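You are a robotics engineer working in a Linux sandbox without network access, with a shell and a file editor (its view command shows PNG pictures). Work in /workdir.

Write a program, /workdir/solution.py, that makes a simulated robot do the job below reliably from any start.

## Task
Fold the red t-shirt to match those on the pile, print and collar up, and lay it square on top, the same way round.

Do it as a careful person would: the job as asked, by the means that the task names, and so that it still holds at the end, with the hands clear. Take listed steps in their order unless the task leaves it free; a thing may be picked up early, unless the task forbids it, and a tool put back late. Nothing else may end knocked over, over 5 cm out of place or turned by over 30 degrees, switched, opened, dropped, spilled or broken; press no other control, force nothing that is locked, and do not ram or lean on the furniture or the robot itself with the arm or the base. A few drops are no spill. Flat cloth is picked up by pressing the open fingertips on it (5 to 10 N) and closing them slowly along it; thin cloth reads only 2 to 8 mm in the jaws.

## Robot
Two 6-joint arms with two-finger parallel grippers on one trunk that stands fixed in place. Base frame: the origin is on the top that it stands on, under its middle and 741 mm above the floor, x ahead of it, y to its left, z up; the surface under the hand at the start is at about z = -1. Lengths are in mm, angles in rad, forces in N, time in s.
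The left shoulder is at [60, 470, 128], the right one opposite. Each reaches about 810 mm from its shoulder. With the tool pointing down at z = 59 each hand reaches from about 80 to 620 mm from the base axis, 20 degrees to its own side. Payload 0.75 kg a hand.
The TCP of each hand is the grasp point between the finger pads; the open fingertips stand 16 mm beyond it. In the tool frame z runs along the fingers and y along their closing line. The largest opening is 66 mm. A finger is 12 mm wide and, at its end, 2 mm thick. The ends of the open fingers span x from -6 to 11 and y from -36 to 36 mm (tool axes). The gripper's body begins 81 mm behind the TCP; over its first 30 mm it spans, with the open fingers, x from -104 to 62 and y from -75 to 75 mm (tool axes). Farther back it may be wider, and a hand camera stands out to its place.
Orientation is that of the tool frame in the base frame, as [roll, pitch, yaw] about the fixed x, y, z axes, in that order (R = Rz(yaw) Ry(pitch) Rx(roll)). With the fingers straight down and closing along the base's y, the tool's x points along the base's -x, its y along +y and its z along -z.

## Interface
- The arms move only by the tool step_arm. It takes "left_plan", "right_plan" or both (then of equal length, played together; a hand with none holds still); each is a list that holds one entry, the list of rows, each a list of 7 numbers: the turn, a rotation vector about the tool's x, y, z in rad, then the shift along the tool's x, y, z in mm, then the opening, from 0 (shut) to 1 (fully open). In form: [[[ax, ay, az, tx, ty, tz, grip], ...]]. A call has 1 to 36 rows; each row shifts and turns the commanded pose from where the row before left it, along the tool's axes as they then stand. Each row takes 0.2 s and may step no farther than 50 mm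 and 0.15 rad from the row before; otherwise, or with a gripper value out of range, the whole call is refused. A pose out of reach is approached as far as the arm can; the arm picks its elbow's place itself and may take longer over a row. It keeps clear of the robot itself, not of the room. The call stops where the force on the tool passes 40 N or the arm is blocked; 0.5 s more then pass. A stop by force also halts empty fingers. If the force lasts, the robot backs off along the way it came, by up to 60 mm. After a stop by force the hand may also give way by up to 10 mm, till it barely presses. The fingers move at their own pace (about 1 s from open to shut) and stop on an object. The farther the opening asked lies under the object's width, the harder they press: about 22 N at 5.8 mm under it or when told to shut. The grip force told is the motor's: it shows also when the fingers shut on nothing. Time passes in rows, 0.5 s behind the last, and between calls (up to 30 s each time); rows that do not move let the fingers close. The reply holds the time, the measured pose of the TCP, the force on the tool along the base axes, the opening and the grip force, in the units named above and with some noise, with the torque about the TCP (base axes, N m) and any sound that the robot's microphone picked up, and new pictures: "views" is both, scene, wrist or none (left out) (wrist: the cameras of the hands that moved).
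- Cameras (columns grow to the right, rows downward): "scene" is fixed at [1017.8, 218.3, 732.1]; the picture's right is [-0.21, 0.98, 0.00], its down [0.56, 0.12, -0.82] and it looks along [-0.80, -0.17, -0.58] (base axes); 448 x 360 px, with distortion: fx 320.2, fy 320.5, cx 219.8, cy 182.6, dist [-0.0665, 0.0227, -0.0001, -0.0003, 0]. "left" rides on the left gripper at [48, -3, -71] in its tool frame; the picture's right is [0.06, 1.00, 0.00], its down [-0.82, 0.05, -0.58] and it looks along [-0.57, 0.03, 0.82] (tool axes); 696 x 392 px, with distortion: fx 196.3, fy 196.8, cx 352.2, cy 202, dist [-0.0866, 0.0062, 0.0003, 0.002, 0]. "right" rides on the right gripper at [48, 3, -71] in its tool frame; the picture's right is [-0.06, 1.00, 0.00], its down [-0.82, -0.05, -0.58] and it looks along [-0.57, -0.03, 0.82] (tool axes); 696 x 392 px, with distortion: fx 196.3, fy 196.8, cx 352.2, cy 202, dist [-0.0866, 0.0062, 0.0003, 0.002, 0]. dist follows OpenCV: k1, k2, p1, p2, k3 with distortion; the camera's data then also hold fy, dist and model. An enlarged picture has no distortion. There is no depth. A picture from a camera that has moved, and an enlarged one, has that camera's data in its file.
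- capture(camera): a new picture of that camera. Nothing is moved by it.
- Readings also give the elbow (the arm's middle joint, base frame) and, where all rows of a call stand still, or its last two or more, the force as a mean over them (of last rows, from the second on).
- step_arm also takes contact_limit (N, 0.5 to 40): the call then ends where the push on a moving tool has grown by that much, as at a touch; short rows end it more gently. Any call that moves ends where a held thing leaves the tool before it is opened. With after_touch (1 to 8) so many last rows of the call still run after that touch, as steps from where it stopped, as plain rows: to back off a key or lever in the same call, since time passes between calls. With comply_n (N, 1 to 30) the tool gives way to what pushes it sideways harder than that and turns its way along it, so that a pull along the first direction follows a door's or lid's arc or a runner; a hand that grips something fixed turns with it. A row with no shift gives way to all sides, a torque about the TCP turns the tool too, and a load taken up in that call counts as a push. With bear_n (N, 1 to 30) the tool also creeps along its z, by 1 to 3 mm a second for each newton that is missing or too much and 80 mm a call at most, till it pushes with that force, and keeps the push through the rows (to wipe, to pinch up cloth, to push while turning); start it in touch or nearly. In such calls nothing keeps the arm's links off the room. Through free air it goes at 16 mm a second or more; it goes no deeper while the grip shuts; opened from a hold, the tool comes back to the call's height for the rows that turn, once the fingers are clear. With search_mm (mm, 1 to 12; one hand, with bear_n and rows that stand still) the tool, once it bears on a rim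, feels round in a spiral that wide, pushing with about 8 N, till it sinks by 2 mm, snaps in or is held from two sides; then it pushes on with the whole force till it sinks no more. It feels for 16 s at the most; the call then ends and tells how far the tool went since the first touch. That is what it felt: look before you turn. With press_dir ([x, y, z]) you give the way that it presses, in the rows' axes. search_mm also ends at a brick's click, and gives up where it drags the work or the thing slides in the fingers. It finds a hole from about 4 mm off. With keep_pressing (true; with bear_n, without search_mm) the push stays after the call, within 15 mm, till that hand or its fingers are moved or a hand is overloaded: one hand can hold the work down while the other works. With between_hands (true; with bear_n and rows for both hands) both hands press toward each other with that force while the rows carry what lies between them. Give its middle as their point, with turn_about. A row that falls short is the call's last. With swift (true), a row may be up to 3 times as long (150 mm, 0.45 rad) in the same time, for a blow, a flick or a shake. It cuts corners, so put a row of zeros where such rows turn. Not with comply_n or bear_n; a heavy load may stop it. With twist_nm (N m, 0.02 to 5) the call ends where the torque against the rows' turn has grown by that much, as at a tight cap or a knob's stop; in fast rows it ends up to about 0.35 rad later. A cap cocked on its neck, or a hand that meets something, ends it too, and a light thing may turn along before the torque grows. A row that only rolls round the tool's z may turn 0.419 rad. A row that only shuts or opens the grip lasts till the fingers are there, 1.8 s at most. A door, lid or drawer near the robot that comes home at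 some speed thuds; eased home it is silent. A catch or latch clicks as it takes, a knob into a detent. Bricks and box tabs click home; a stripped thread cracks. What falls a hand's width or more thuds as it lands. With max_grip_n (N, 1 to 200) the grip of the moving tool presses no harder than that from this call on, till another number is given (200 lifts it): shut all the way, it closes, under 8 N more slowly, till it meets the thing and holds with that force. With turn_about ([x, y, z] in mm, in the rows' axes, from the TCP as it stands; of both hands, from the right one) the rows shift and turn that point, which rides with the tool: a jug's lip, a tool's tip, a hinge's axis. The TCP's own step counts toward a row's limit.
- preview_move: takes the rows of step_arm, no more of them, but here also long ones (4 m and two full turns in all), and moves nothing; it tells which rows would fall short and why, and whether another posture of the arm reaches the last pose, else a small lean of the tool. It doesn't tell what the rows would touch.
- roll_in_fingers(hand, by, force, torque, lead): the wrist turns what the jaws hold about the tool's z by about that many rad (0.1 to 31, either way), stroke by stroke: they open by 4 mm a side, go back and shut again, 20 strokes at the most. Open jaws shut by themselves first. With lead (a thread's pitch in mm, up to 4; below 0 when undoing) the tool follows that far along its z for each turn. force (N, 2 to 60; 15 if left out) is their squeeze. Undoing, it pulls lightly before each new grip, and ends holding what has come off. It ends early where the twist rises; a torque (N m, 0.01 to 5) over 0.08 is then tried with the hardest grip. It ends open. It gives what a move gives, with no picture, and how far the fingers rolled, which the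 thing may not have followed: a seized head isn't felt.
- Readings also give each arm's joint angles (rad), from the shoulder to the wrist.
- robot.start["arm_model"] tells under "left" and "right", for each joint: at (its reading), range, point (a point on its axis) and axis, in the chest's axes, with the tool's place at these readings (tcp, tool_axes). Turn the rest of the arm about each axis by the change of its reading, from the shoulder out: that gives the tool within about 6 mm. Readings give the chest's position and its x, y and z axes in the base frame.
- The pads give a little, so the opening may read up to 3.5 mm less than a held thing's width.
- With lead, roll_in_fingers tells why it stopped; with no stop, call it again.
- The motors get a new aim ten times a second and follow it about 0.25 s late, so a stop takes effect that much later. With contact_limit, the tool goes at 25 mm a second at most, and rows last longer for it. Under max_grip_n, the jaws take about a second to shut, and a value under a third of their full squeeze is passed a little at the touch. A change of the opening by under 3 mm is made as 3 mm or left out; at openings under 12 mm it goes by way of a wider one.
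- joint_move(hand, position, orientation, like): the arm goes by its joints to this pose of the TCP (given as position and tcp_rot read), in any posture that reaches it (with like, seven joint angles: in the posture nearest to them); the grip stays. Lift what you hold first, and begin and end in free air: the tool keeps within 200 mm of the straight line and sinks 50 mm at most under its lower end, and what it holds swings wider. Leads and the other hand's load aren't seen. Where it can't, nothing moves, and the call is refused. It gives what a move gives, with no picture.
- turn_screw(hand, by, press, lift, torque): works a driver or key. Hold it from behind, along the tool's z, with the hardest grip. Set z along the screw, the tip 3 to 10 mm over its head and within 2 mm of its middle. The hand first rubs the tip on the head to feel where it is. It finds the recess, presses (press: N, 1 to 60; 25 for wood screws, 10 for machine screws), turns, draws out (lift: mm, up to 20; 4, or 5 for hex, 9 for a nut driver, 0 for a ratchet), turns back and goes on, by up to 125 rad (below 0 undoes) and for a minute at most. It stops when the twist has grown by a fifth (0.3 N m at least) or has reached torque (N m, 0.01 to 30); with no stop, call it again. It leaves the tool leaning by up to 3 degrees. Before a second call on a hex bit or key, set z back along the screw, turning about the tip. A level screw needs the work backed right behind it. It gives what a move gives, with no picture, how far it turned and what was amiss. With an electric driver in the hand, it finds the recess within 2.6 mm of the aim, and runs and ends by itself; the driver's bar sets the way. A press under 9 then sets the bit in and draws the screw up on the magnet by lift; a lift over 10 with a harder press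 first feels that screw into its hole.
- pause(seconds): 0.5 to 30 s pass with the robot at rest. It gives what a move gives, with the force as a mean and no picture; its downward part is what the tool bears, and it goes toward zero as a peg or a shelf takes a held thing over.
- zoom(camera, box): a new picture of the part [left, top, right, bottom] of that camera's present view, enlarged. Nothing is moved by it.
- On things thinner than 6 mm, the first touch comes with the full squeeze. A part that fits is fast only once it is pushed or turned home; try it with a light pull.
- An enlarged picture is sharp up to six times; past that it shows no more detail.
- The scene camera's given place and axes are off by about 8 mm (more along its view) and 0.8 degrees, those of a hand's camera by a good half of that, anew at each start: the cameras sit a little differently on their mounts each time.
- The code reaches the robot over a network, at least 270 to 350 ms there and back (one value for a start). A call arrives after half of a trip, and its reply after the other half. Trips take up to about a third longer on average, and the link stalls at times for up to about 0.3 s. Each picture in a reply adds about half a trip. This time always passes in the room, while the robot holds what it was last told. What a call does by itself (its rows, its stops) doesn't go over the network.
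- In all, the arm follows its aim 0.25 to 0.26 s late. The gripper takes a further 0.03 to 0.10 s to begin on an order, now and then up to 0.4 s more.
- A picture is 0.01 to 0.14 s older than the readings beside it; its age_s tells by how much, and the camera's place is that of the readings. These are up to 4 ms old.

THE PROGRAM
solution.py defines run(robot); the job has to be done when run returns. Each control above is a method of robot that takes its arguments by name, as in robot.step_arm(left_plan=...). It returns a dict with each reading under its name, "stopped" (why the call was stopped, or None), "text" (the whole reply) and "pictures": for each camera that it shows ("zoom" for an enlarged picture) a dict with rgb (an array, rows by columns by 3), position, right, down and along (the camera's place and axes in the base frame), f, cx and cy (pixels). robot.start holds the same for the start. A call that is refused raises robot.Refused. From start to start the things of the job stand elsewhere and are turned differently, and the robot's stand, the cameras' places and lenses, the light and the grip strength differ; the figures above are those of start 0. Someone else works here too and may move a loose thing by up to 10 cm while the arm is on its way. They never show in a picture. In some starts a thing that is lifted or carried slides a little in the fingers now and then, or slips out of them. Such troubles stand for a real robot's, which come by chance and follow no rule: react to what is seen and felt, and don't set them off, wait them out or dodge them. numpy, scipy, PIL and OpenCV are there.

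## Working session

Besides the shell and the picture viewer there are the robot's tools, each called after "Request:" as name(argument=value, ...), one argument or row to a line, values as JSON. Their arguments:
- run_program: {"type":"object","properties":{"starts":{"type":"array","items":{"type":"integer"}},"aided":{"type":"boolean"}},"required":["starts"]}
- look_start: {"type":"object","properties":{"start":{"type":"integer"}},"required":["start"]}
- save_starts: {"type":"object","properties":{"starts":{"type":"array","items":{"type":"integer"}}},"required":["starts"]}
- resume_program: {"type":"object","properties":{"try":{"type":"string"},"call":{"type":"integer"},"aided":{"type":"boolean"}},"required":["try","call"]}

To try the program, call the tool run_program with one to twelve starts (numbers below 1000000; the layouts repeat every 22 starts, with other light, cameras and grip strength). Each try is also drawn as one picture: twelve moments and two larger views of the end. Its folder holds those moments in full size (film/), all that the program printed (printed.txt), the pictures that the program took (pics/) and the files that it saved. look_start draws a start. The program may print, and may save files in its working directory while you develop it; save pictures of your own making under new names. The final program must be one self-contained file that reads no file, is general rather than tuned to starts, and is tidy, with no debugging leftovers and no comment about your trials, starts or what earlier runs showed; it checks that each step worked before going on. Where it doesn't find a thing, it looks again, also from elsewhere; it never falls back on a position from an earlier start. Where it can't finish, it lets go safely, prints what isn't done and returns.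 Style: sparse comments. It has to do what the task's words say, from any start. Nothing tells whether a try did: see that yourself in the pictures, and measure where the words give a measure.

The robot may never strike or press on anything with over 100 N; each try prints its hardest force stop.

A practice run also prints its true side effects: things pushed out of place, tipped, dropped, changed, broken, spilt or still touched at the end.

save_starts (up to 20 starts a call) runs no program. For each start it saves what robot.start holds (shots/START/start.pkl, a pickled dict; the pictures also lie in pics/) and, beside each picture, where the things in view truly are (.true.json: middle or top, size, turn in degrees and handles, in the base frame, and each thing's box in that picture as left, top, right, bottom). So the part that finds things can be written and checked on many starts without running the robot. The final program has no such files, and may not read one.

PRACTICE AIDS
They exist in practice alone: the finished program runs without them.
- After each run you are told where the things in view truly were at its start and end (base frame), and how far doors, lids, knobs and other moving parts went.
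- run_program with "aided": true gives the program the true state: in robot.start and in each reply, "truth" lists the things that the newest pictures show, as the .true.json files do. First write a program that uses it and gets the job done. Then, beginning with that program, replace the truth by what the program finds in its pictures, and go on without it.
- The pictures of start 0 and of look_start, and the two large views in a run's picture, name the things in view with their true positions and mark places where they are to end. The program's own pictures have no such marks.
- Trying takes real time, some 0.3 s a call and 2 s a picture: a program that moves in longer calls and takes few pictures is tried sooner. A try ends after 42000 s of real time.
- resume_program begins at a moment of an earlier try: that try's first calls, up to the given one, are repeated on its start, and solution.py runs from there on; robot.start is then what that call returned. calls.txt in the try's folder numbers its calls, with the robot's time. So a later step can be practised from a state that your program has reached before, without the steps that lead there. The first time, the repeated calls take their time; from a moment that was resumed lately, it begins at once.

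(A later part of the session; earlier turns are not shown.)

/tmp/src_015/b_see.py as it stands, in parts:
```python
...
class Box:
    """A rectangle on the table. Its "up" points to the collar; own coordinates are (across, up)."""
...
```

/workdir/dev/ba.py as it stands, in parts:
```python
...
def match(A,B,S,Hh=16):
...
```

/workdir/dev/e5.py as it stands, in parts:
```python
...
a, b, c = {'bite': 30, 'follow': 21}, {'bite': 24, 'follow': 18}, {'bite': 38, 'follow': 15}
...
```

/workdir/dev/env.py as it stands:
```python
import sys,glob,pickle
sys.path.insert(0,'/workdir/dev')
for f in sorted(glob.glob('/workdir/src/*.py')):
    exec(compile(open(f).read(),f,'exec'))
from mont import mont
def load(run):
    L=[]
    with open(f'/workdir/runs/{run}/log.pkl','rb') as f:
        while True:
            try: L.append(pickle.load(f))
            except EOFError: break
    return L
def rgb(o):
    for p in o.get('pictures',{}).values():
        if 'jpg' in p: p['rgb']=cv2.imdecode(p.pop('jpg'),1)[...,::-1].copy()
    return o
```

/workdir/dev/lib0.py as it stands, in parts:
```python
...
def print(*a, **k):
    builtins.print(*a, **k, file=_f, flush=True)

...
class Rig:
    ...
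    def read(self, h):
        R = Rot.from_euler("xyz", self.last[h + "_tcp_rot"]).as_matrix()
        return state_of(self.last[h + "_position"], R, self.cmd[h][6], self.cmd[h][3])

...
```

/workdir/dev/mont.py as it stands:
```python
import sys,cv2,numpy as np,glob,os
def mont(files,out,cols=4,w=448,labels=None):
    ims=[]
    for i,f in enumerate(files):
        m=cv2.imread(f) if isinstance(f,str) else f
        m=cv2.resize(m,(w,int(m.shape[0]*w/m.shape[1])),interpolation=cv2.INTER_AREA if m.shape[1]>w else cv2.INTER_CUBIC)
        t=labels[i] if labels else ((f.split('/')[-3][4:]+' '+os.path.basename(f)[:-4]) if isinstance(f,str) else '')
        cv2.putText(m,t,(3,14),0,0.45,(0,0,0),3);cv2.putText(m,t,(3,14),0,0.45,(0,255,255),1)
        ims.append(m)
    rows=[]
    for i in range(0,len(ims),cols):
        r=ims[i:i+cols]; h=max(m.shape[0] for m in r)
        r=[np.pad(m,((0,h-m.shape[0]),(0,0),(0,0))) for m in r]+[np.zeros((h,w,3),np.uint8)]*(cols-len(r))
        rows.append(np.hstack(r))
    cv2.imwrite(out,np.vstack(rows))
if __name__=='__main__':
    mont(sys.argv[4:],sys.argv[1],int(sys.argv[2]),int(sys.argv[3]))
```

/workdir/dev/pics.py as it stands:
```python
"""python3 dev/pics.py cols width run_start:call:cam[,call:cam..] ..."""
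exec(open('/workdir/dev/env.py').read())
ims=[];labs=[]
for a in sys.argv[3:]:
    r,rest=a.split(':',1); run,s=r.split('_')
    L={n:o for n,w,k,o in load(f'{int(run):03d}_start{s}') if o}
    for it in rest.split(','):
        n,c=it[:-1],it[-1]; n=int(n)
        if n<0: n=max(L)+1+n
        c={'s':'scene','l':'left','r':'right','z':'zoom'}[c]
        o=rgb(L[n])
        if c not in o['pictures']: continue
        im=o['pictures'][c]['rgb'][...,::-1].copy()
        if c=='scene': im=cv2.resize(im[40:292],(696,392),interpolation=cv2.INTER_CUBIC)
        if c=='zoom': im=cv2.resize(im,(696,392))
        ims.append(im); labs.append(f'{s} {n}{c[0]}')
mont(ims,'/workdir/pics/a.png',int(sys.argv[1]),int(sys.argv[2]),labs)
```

View /workdir/pics/a.png

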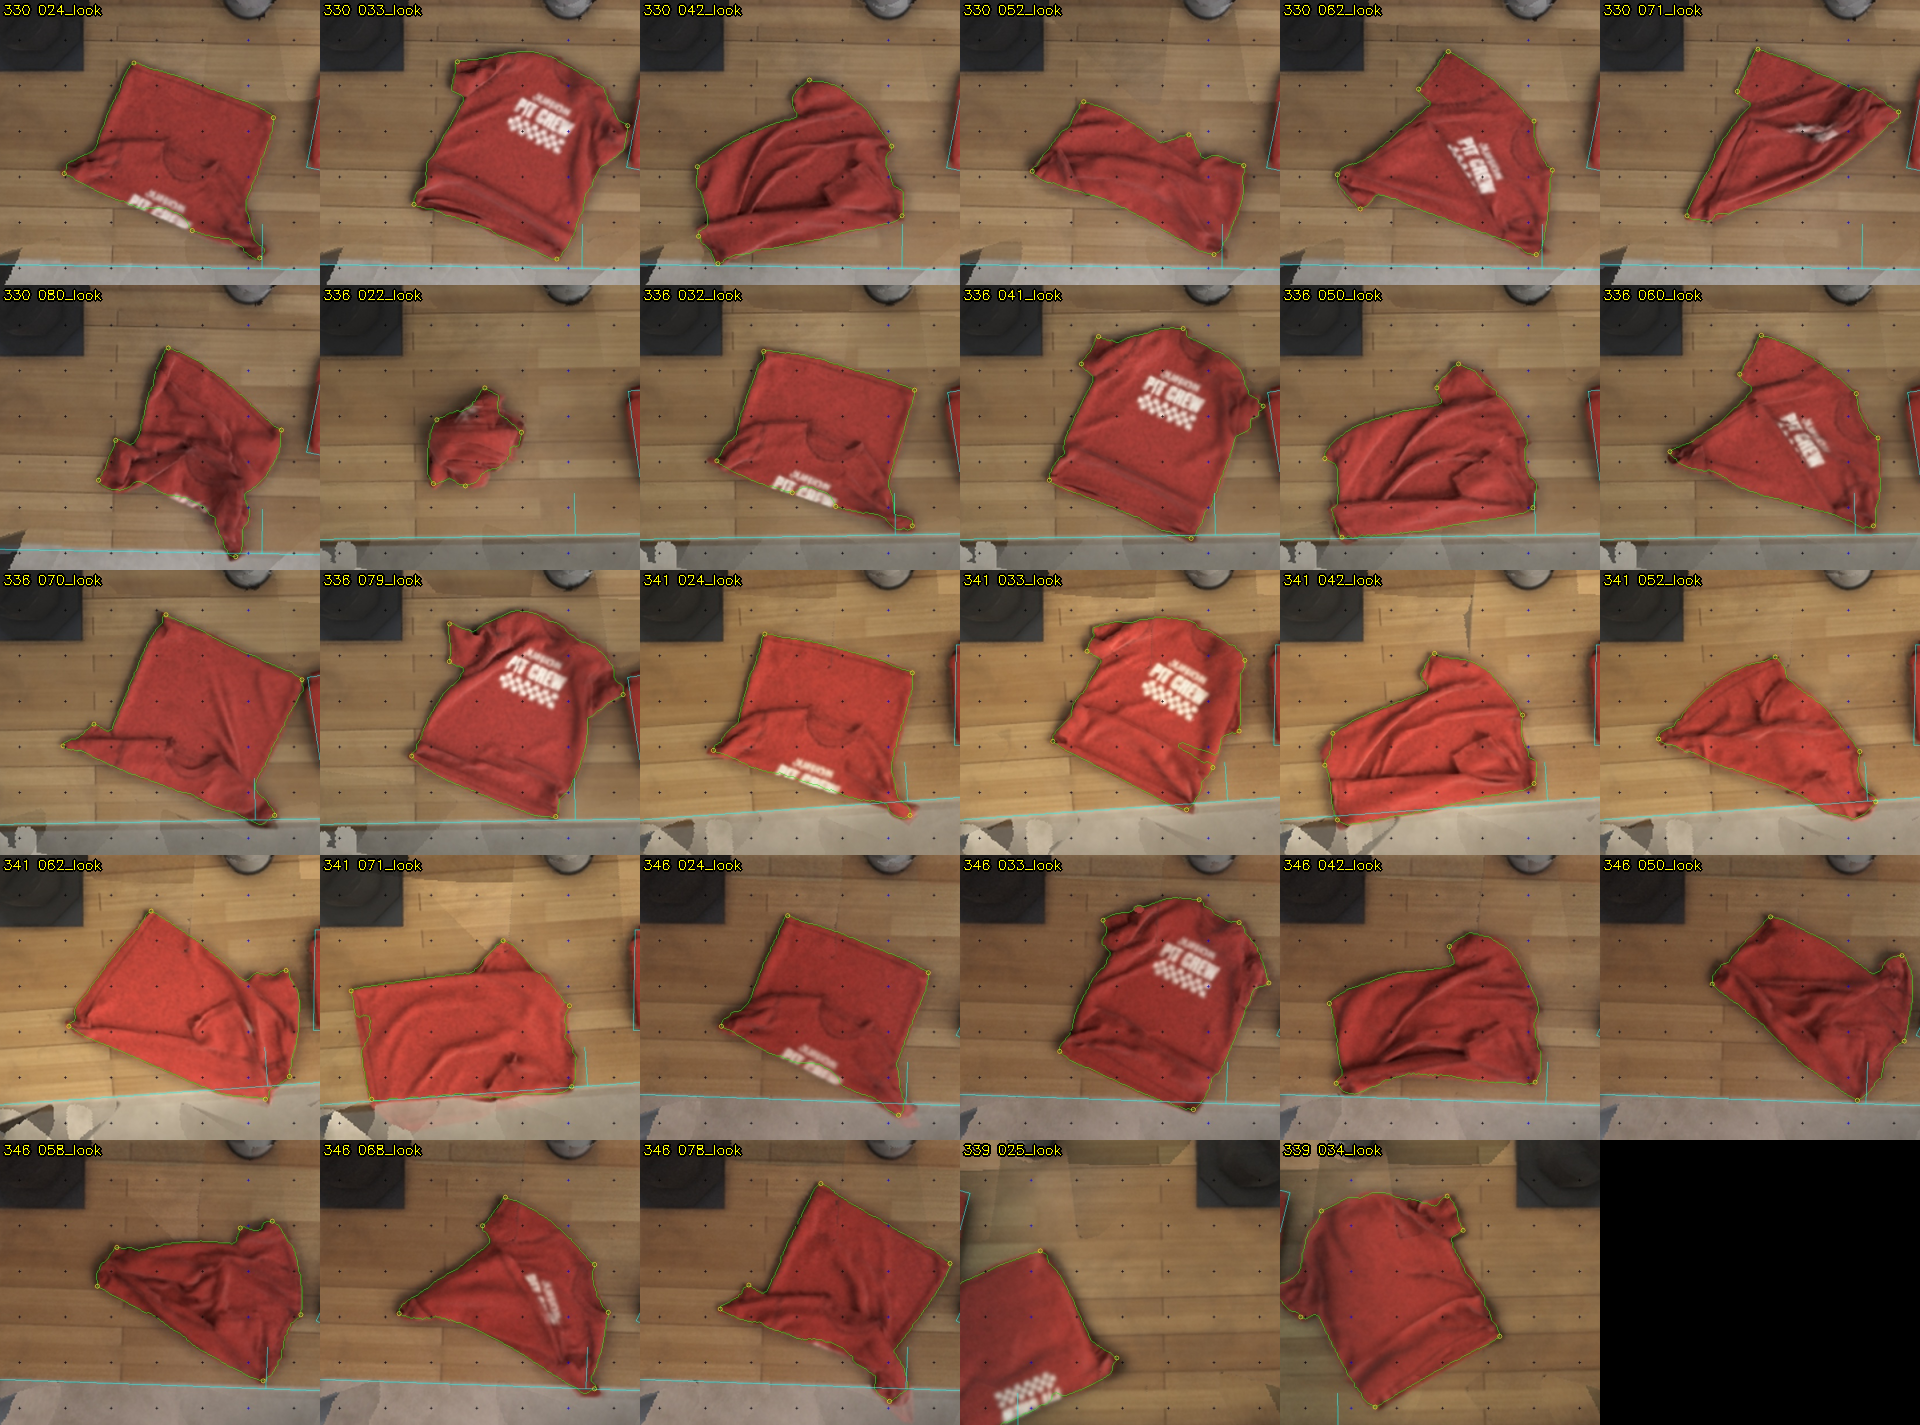

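```bash
cd /workdir && cat > dev/stages.py <<'EOF'
"""[ST=..] python3 dev/stages.py run cols width starts.. : first look after each stage"""
exec(open('/workdir/dev/env.py').read())
import re
ims=[];labs=[]
for s in sys.argv[4:]:
    d=f'/workdir/runs/{int(sys.argv[1]):03d}_start{s}'; txt=open(d+'/verbose.txt').read(); cur=None
    mir=float(re.search(r'pile \[ *[-\d.]+ +([-\d.]+)',txt)[1])<0
    for l in txt.splitlines():
        w=l.split()[0] if l.split() else ''
        if w in os.environ.get('ST','spread_out turn_over fold_side fold_in_half').split(): cur=w
        m=re.match(r'look (\d+)',l)
        if m and cur:
            im=cv2.imread(f'{d}/m{int(m[1]):03d}_look.jpg'); ims.append(im[130:630,210:770] if not mir else im[130:630,480:1040]); labs.append(f'{s} {m[1]} {cur}'); cur=None
mont(ims,'/workdir/pics/a.png',int(sys.argv[2]),int(sys.argv[3]),labs)
EOF
ST="spread_out turn_over fold_side" python3 dev/stages.py 015 6 330 331 333 334 337 342 344 347; grep -A12 "^turn_over" runs/015_start339/verbose.txt | cut -c1-330 | head -30;  grep -A9 "^turn_over" runs/015_start330/verbose.txt | cut -c1-260 | head -30
```

```text
turn_over 29.0 [645. 390.] -102.0 6 100 357
plan 0.7 0 [] {'left': [448.31, 300.94, -4.6, -1.08, -0.05, -0.03, 0.62], 'right': [148.36, 150.94, -4.6, -1.38, 0.0, 0.31, 0.65]}
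[35] pinch<take t=146.6 real=1260 rows=23 stops so far: 1, the hardest at 40 N | l [448 301 120] e[-7 -1 -8] F[-6  2  0] w39.8 | r [148 151 120] e[ 6 -2  1] F[ -3 -13  -2] w43.7
[36] pinch<take t=149.0 real=1267 rows=4 stops so far: 1, the hardest at 40 N | l [448 301  11] e[-3 -1 -2] F[1 0 2] w39.8 | r [148 151  11] e[6 1 7] F[1 1 2] w43.7
[37] pinch<take t=152.1 real=1319 rows=8 stops so far: 1, the hardest at 40 N | l [451 301  25] e[ -9  -1 -18] F[-1  0 -4] w2.2 | r [144 151  15] e[  8  -5 -12] F[-1 -3 -2] w3.6
[38] carry<handle t=156.2 real=1416 rows=16 stops so far: 1, the hardest at 40 N | l [346 424 436] e[ 5 -1 -6] F[ 4 -2  5] w2.2 | r [276  99 436] e[ 3 -3 -3] F[-2 -7 -6] w3.6
[39] carry<handle t=163.2 real=1539 rows=28 stops so far: 2, the hardest at 96 N stopped in row 28 (left hand): the force on the tool passed its limit at 96 N (the readings are from after the | l [611 368  11] e[-30   0  14] F[-2  0  5] w2.2 | r [541  42  11] e[-24   4  11] F[ 3  4 -4] w3.6
SETBACK a move ended early: stopped in row 28 (left hand): the force on the tool passed its limit at 96 N (the readings are from after the stop); the commanded pose is now the measured one
[40] let_go<put_down t=166.3 real=1569 rows=9 stops so far: 2, the hardest at 96 N | l [582 368 154] e[ -8  -3 -39] F[ -2  -1 -11] w30.2 | r [504  31 152] e[-2 -2  0] F[ 0  1 -4] w29.7
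[41] tour<look t=167.5 real=1571 rows=8 stops so far: 3, the hardest at 96 N stopped in row 3 (left hand): the force on the tool passed its limit at 40 N (the readings are from after the  | l [420 280 280] e[ 148   83 -178] F[-3  2 -2] w43.1 | r [ 420 -280  280] e[  74  292 -117] F[-8 -6 -4] w42.8
Traceback (most recent call last):
  File "solution.py", line 1527, in run
    (globals().get("experiment") or _run)(_Spy(robot))
turn_over 66.50521889707954 [ 645. -390.] 102.0 6 95 435
plan 0.31 0 [] {'right': [471.82, -272.05, -3.91, 1.22, -0.06, 0.02, 0.62], 'left': [131.35, -110.52, -3.91, 1.41, 0.04, -0.11, 0.65]}
[34] pinch<take t=145.7 real=1170 rows=24 | l [ 131 -111  121] e[ 0  5 -4] F[-1 13 -2] w42.1 | r [ 472 -272  121] e[-4  2 -2] F[-7 -3 -2] w40.2
[35] pinch<take t=148.0 real=1178 rows=4 | l [ 131 -111   11] e[ 0  5 -1] F[ 0 -2  2] w42.1 | r [ 472 -272   11] e[1 3 3] F[0 0 2] w40.2
[36] pinch<take t=151.1 real=1247 rows=8 | l [ 132 -114   21] e[  1   6 -14] F[ 0  4 -2] w2.3 | r [ 471 -274   19] e[ -6   3 -14] F[-1  0 -3] w2.3
[37] carry<handle t=155.2 real=1322 rows=16 | l [266 -52 400] e[-4 -1 -3] F[ 1 -3  4] w2.3 | r [ 346 -424  400] e[ 3  2 -1] F[5 1 5] w2.3
[38] carry<handle t=162.1 real=1452 rows=27 | l [495  -3  12] e[0 2 2] F[-1  1  2] w2.3 | r [ 574 -375   12] e[-4  3 -3] F[-9 -2  0] w2.3
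[39] let_go<handle t=165.4 real=1508 rows=9 | l [483  20 143] e[ -1   1 -21] F[ 1 -1 -3] w29.2 | r [ 577 -390  140] e[ -2   1 -18] F[-1  0 -3] w29.2
[40] tour<look t=167.7 real=1512 rows=7 | l [420 280 280] e[ 2 -1 -7] F[ 2 -1 -2] w65.9 | r [ 420 -280  280] e[  2   3 -10] F[ 1  0 -3] w65.9
[41] tour<look t=170.0 real=1515 rows=5 | l [210 280 290] e[ 1 -1  5] F[ 2 -4  2] w65.9 | r [ 210 -280  290] e[1 3 0] F[3 3 3] w65.9
```

View /workdir/pics/a.png

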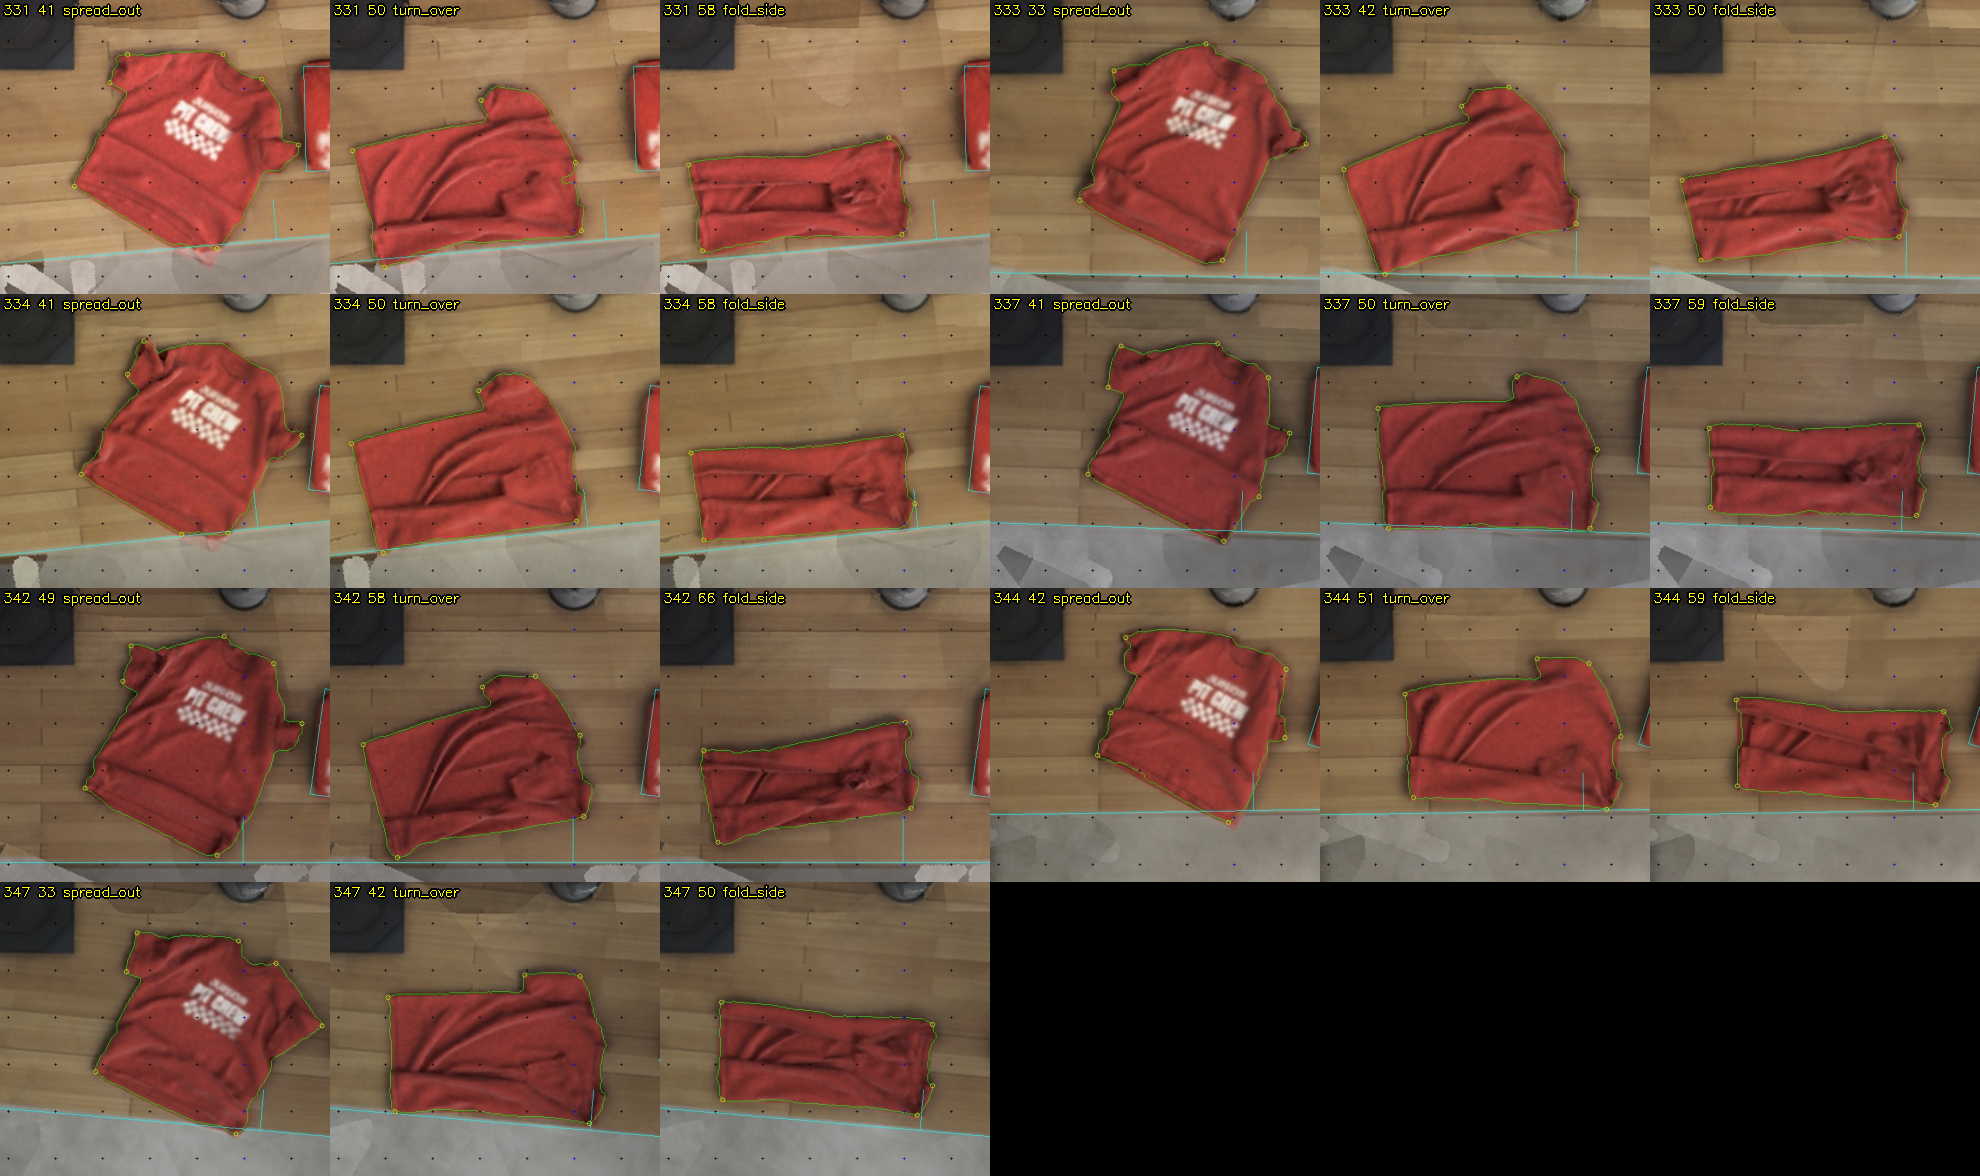

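```bash
cd /workdir && python3 dev/pics.py 3 640 15_339:37l,38s,38l,38r,39s,39l,39r 15_330:37s,38s; grep -n "stop" runs/015_start339/verbose.txt | head -3 | cut -c1-400; python3 - <<'EOF'
exec(open('/workdir/dev/env.py').read())
for n,w,k,o in load('015_start339'):
    if n in (39,40,41) and o: print(n,o['text'][:900]); print([t for t in o.get('truth',[]) if t['name']=='red t-shirt'])
EOF
```

```text
28:[17] pinch<take t=69.2 real=201 rows=8 stops so far: 1, the hardest at 40 N stopped in row 7 (left hand): the force on the tool passed its limit at 40 N (the readings are from after the  | l [ 38 243  24] e[  5  -3 -25] F[2 2 2] w17.9 | r [109  67  20] e[ -5   8 -19] F[-1  0  3] w7.3
29:[18] pinch<take t=71.2 real=256 rows=6 stops so far: 1, the hardest at 40 N | l [ 38 243  25] e[ 2  4 -5] F[ 0 -1 -4] w4.5 | r [109  67  20] e[  4  -5 -16] F[ 0  1 -3] w6.4
30:[19] carry<shake_out t=74.7 real=367 rows=13 stops so far: 1, the hardest at 40 N | l [320 337 385] e[ 0  1 -5] F[-5  0 -6] w4.2 | r [320  83 246] e[  6   0 -18] F[ 3  4 -2] w4.2
39 t: 163.2
left_position: [586.9, 369.1, 41.6]
left_tcp_rot: [3.107, -0.005, 2.929]
left_force: [-2.4, -0.1, 5.1]
left_moment: [-0.17, -1.84, 0.17]
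left_gripper_width: 2.2
left_grip_force: 23.9
left_joint angles: [0.202, 0.735, 0.0, 1.07, -0.037, 1.342, -0.003]
left_elbow: [299.9, 421.0, 311.1]
right_position: [520.8, 37.3, 41.7]
right_tcp_rot: [2.578, 0.005, 2.524]
right_force: [3.1, 3.9, -4.1]
right_moment: [0.09, -0.15, -0.03]
right_gripper_width: 3.6
right_grip_force: 23.7
right_joint angles: [0.813, 0.976, 0.0, 0.716, 0.091, 0.894, 1.393]
right_elbow: [254.0, -264.9, 247.2]
left joints allow a turn about the tool's z of: [2.967, -2.967]
right joints allow a turn about the tool's z of: [1.571, -4.363]
chest position: [0.0, -0.1, 127.9]
chest axes: [[1.0, -0.0001, 0.0002], [0.0001, 1.0, 0.0001], [-0.0002, -0.0001, 1.0]]
stops so far: 2, the hardest at 96 N
stopped in row 28 (left hand):
[{'name': 'red t-shirt', 'centre': [420.0, 190.0, 2.0], 'corners': [[198.0, 96.0, 6.0], [496.0, -8.0, 9.0], [604.0, 368.0, 25.0], [338.0, 474.0, 2.0]], 'top_z': 40.0, 'own_corners': [[561.0, 373.0, 32.0], [338.0, 474.0, 2.0], [200.0, 161.0, -3.0], [486.0, 43.0, 2.0]], 'lies_open': 0.79, 'neck': [380.0, -22.0, -2.0]}]
40 t: 166.3
left_position: [581.1, 366.6, 130.4]
left_tcp_rot: [3.108, -0.059, 2.92]
left_force: [-1.6, -1.1, -10.9]
left_moment: [-0.04, -0.49, 0.05]
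left_gripper_width: 30.2
left_grip_force: 0.1
left_joint angles: [0.209, 0.724, 0.0, 0.791, -0.035, 1.684, -0.017]
left_elbow: [298.0, 419.0, 313.0]
right_position: [502.8, 20.5, 171.4]
right_tcp_rot: [2.536, 0.012, 2.539]
right_force: [0.5, 0.9, -3.8]
right_moment: [0.07, -0.13, -0.05]
right_gripper_width: 29.7
right_grip_force: 0.0
right_joint angles: [0.812, 0.759, 0.0, 0.707, 0.091, 1.077, 1.391]
right_elbow: [232.0, -288.9, 305.0]
left joints allow a turn about the tool's z of: [2.967, -2.967]
right joints allow a turn about the tool's z of: [1.571, -4.363]
chest position: [0.0, -0.1, 127.9]
chest axes: [[1.0, 0.0, -0.0001], [0.0, 1.0, -0.0001], [0.0001, 0.0001, 1.0]]
stops so far: 2, the hardest at 96 N
[{'name': 'red t-shirt', 'centre': [420.0, 190.0, 2.0], 'corners': [[198.0, 96.0, 6.0], [515.0, -3.0, 11.0], [604.0, 392.0, 9.0], [338.0, 474.0, 2.0]], 'top_z': 39.0, 'own_corners': [[572.0, 392.0, 18.0], [338.0, 474.0, 2.0], [200.0, 161.0, -3.0], [484.0, 42.0, 1.0]], 'lies_open': 0.8, 'neck': [380.0, -22.0, -2.0]}]
41 t: 167.5
left_position: [575.7, 364.0, 117.0]
left_tcp_rot: [3.103, -0.077, 2.943]
left_force: [-2.9, 2.2, -1.9]
left_moment: [-0.05, -0.1, 0.04]
left_gripper_width: 43.1
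left_grip_force: 0.1
left_joint angles: [0.216, 0.717, 0.0, 0.85, -0.037, 1.653, 0.014]
left_elbow: [296.0, 417.9, 315.0]
right_position: [494.5, 3.6, 183.1]
right_tcp_rot: [2.569, 0.021, 2.576]
right_force: [-7.7, -6.1, -3.9]
right_moment: [-0.09, 0.07, -0.03]
right_gripper_width: 42.8
right_grip_force: 0.1
right_joint angles: [0.799, 0.695, 0.0, 0.775, 0.105, 1.11, 1.337]
right_elbow: [225.8, -300.0, 321.0]
left joints allow a turn about the tool's z of: [2.967, -2.967]
right joints allow a turn about the tool's z of: [1.571, -4.363]
chest position: [-0.1, -0.2, 127.9]
chest axes: [[1.0, -0.0001, 0.0], [0.0001, 1.0, 0.0], [0.0, 0.0, 1.0]]
stops so far: 3, the hardest at 96 N
stopped in row 3 (left hand): the force on 
[{'name': 'red t-shirt', 'centre': [420.0, 190.0, 2.0], 'corners': [[198.0, 96.0, 6.0], [515.0, -3.0, 11.0], [604.0, 392.0, 9.0], [338.0, 474.0, 2.0]], 'top_z': 39.0, 'own_corners': [[572.0, 392.0, 18.0], [338.0, 474.0, 2.0], [200.0, 161.0, -3.0], [484.0, 42.0, 1.0]], 'lies_open': 0.8, 'neck': [380.0, -22.0, -2.0]}]
```

View /workdir/pics/a.png

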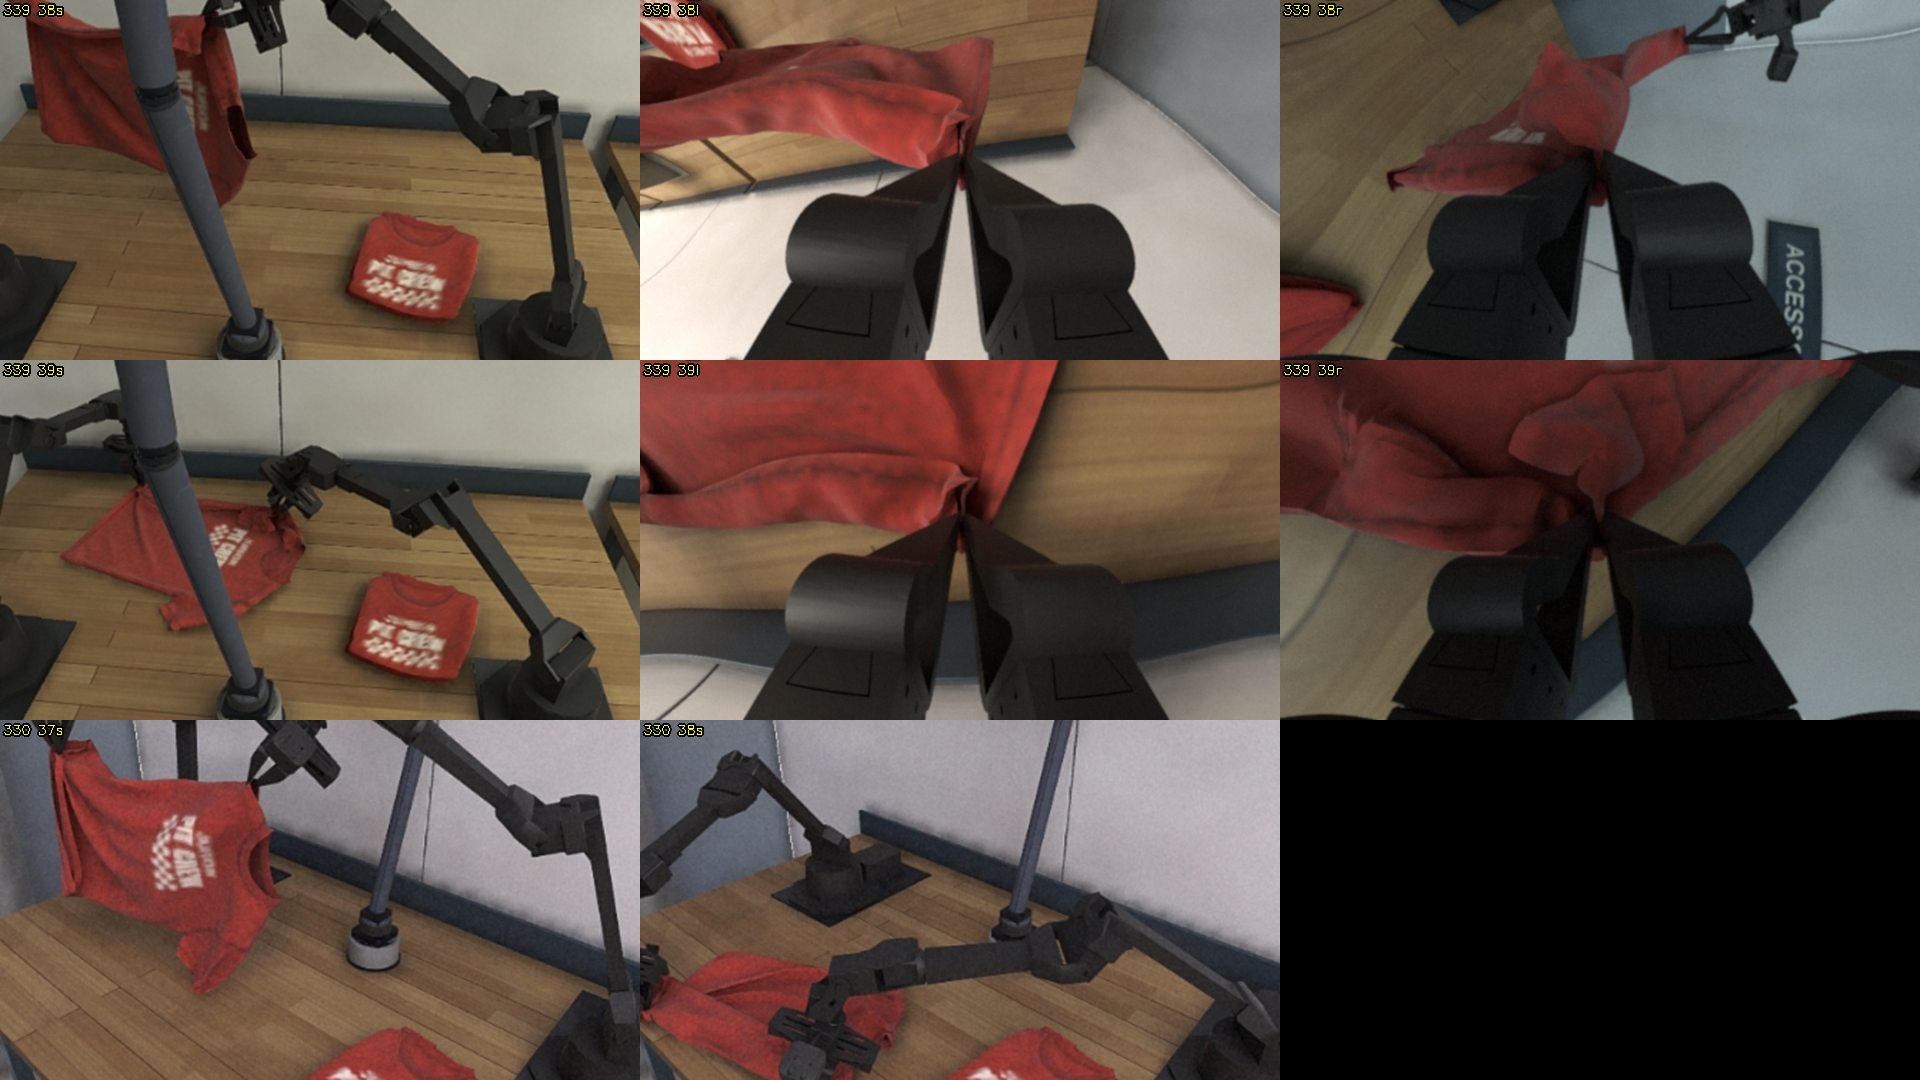

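View /workdir/runs/015_start339/film.png

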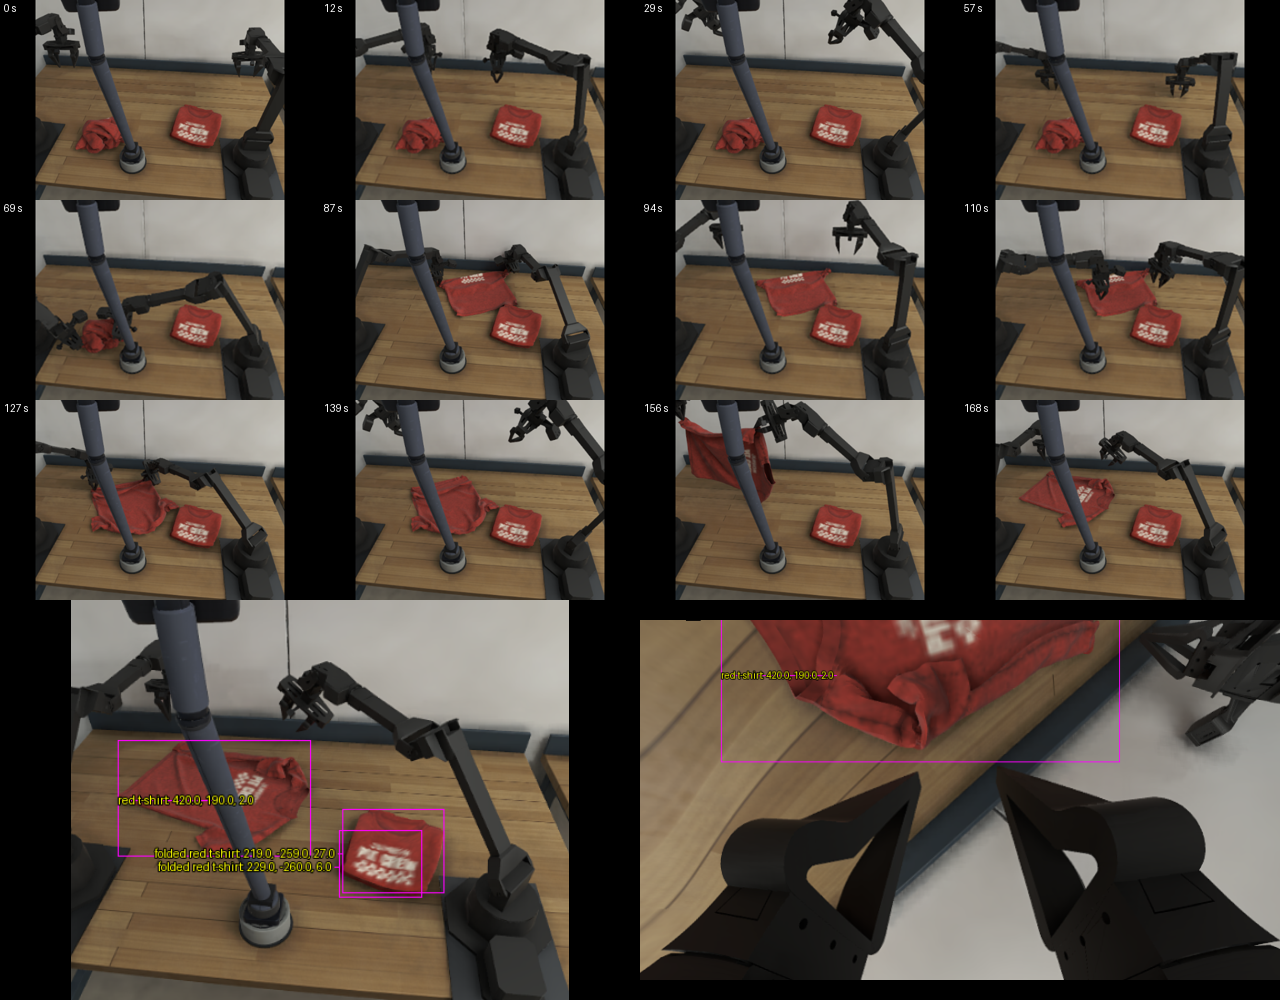

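```bash
cd /workdir && python3 dev/pics.py 3 640 15_333:79l,80l,81s 15_347:79l,80l,81s 15_334:79l,80l,81s 15_344:87l,88l,89s; python3 - <<'EOF'
exec(open('/workdir/dev/env.py').read())
for d in sorted(glob.glob('runs/01[345]_*')):
    L=[]
    with open(d+'/log.pkl','rb') as f:
        while True:
            l=pickle.load(f); L.append(l)
            if l[1]=='calibration': break
    t=L[-1][2][2]; b=Box(t['centre'],t['angle'],t['width'],t['length']); c=L[0][3]['pictures']['scene']['position']
    print(d[-3:],np.round(c),round(np.degrees(b.angle)),round(b.centre@b.up+b.length/2),end=' | ')
EOF
```

```text
113 [878.  73. 826.] -1 600 | 116 [945. 340. 630.] 1 510 | 119 [221. 693. 856.] 1 675 | 121 [ 560. -229.  728.] 4 570 | 122 [ 757. -122.  617.] 0 595 | 123 [-277.  560.  829.] -5 725 | 128 [918. -45. 827.] 3 555 | 129 [932. -34. 815.] 3 510 | t14 [1210.  582.  799.] 1 490 | t16 [1199.   51. 1021.] -1 555 | rt5 [839.   3. 840.] 3 520 | t61 [228. 655. 869.] -5 530 | 220 [838. -92. 601.] -1 600 | 221 [-545.    0.  784.] 5 725 | 222 [-129. -369.  682.] -6 550 | 224 [945. 343. 679.] 6 510 | 227 [ 979. -230.  728.] -2 515 | 228 [ 30. 297. 718.] -6 520 | 230 [-42. 313. 679.] 1 575 | 235 [803. -87. 554.] 2 585 | 238 [888. -99. 904.] 3 550 | 239 [ 846. -391.  705.] 3 510 | 240 [-120. -482.  700.] 3 560 | 241 [ 724. -243.  657.] 1 560 | 330 [839. 566. 673.] -1 600 | 331 [966.  79. 774.] 5 525 | 333 [1149. -322. 1026.] -1 600 | 334 [1221.   65. 1044.] 6 510 | 336 [ 977. -179.  764.] 1 560 | 337 [864. 193. 843.] -2 515 | 339 [-506. -149.  779.] 1 675 | 341 [1181.  237. 1073.] 4 520 | 342 [ 916. -271.  738.] 0 595 | 344 [782. 216. 915.] 1 485 | 346 [998. 338. 636.] -2 555 | 347 [-134. -414.  706.] -5 535 | 
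```

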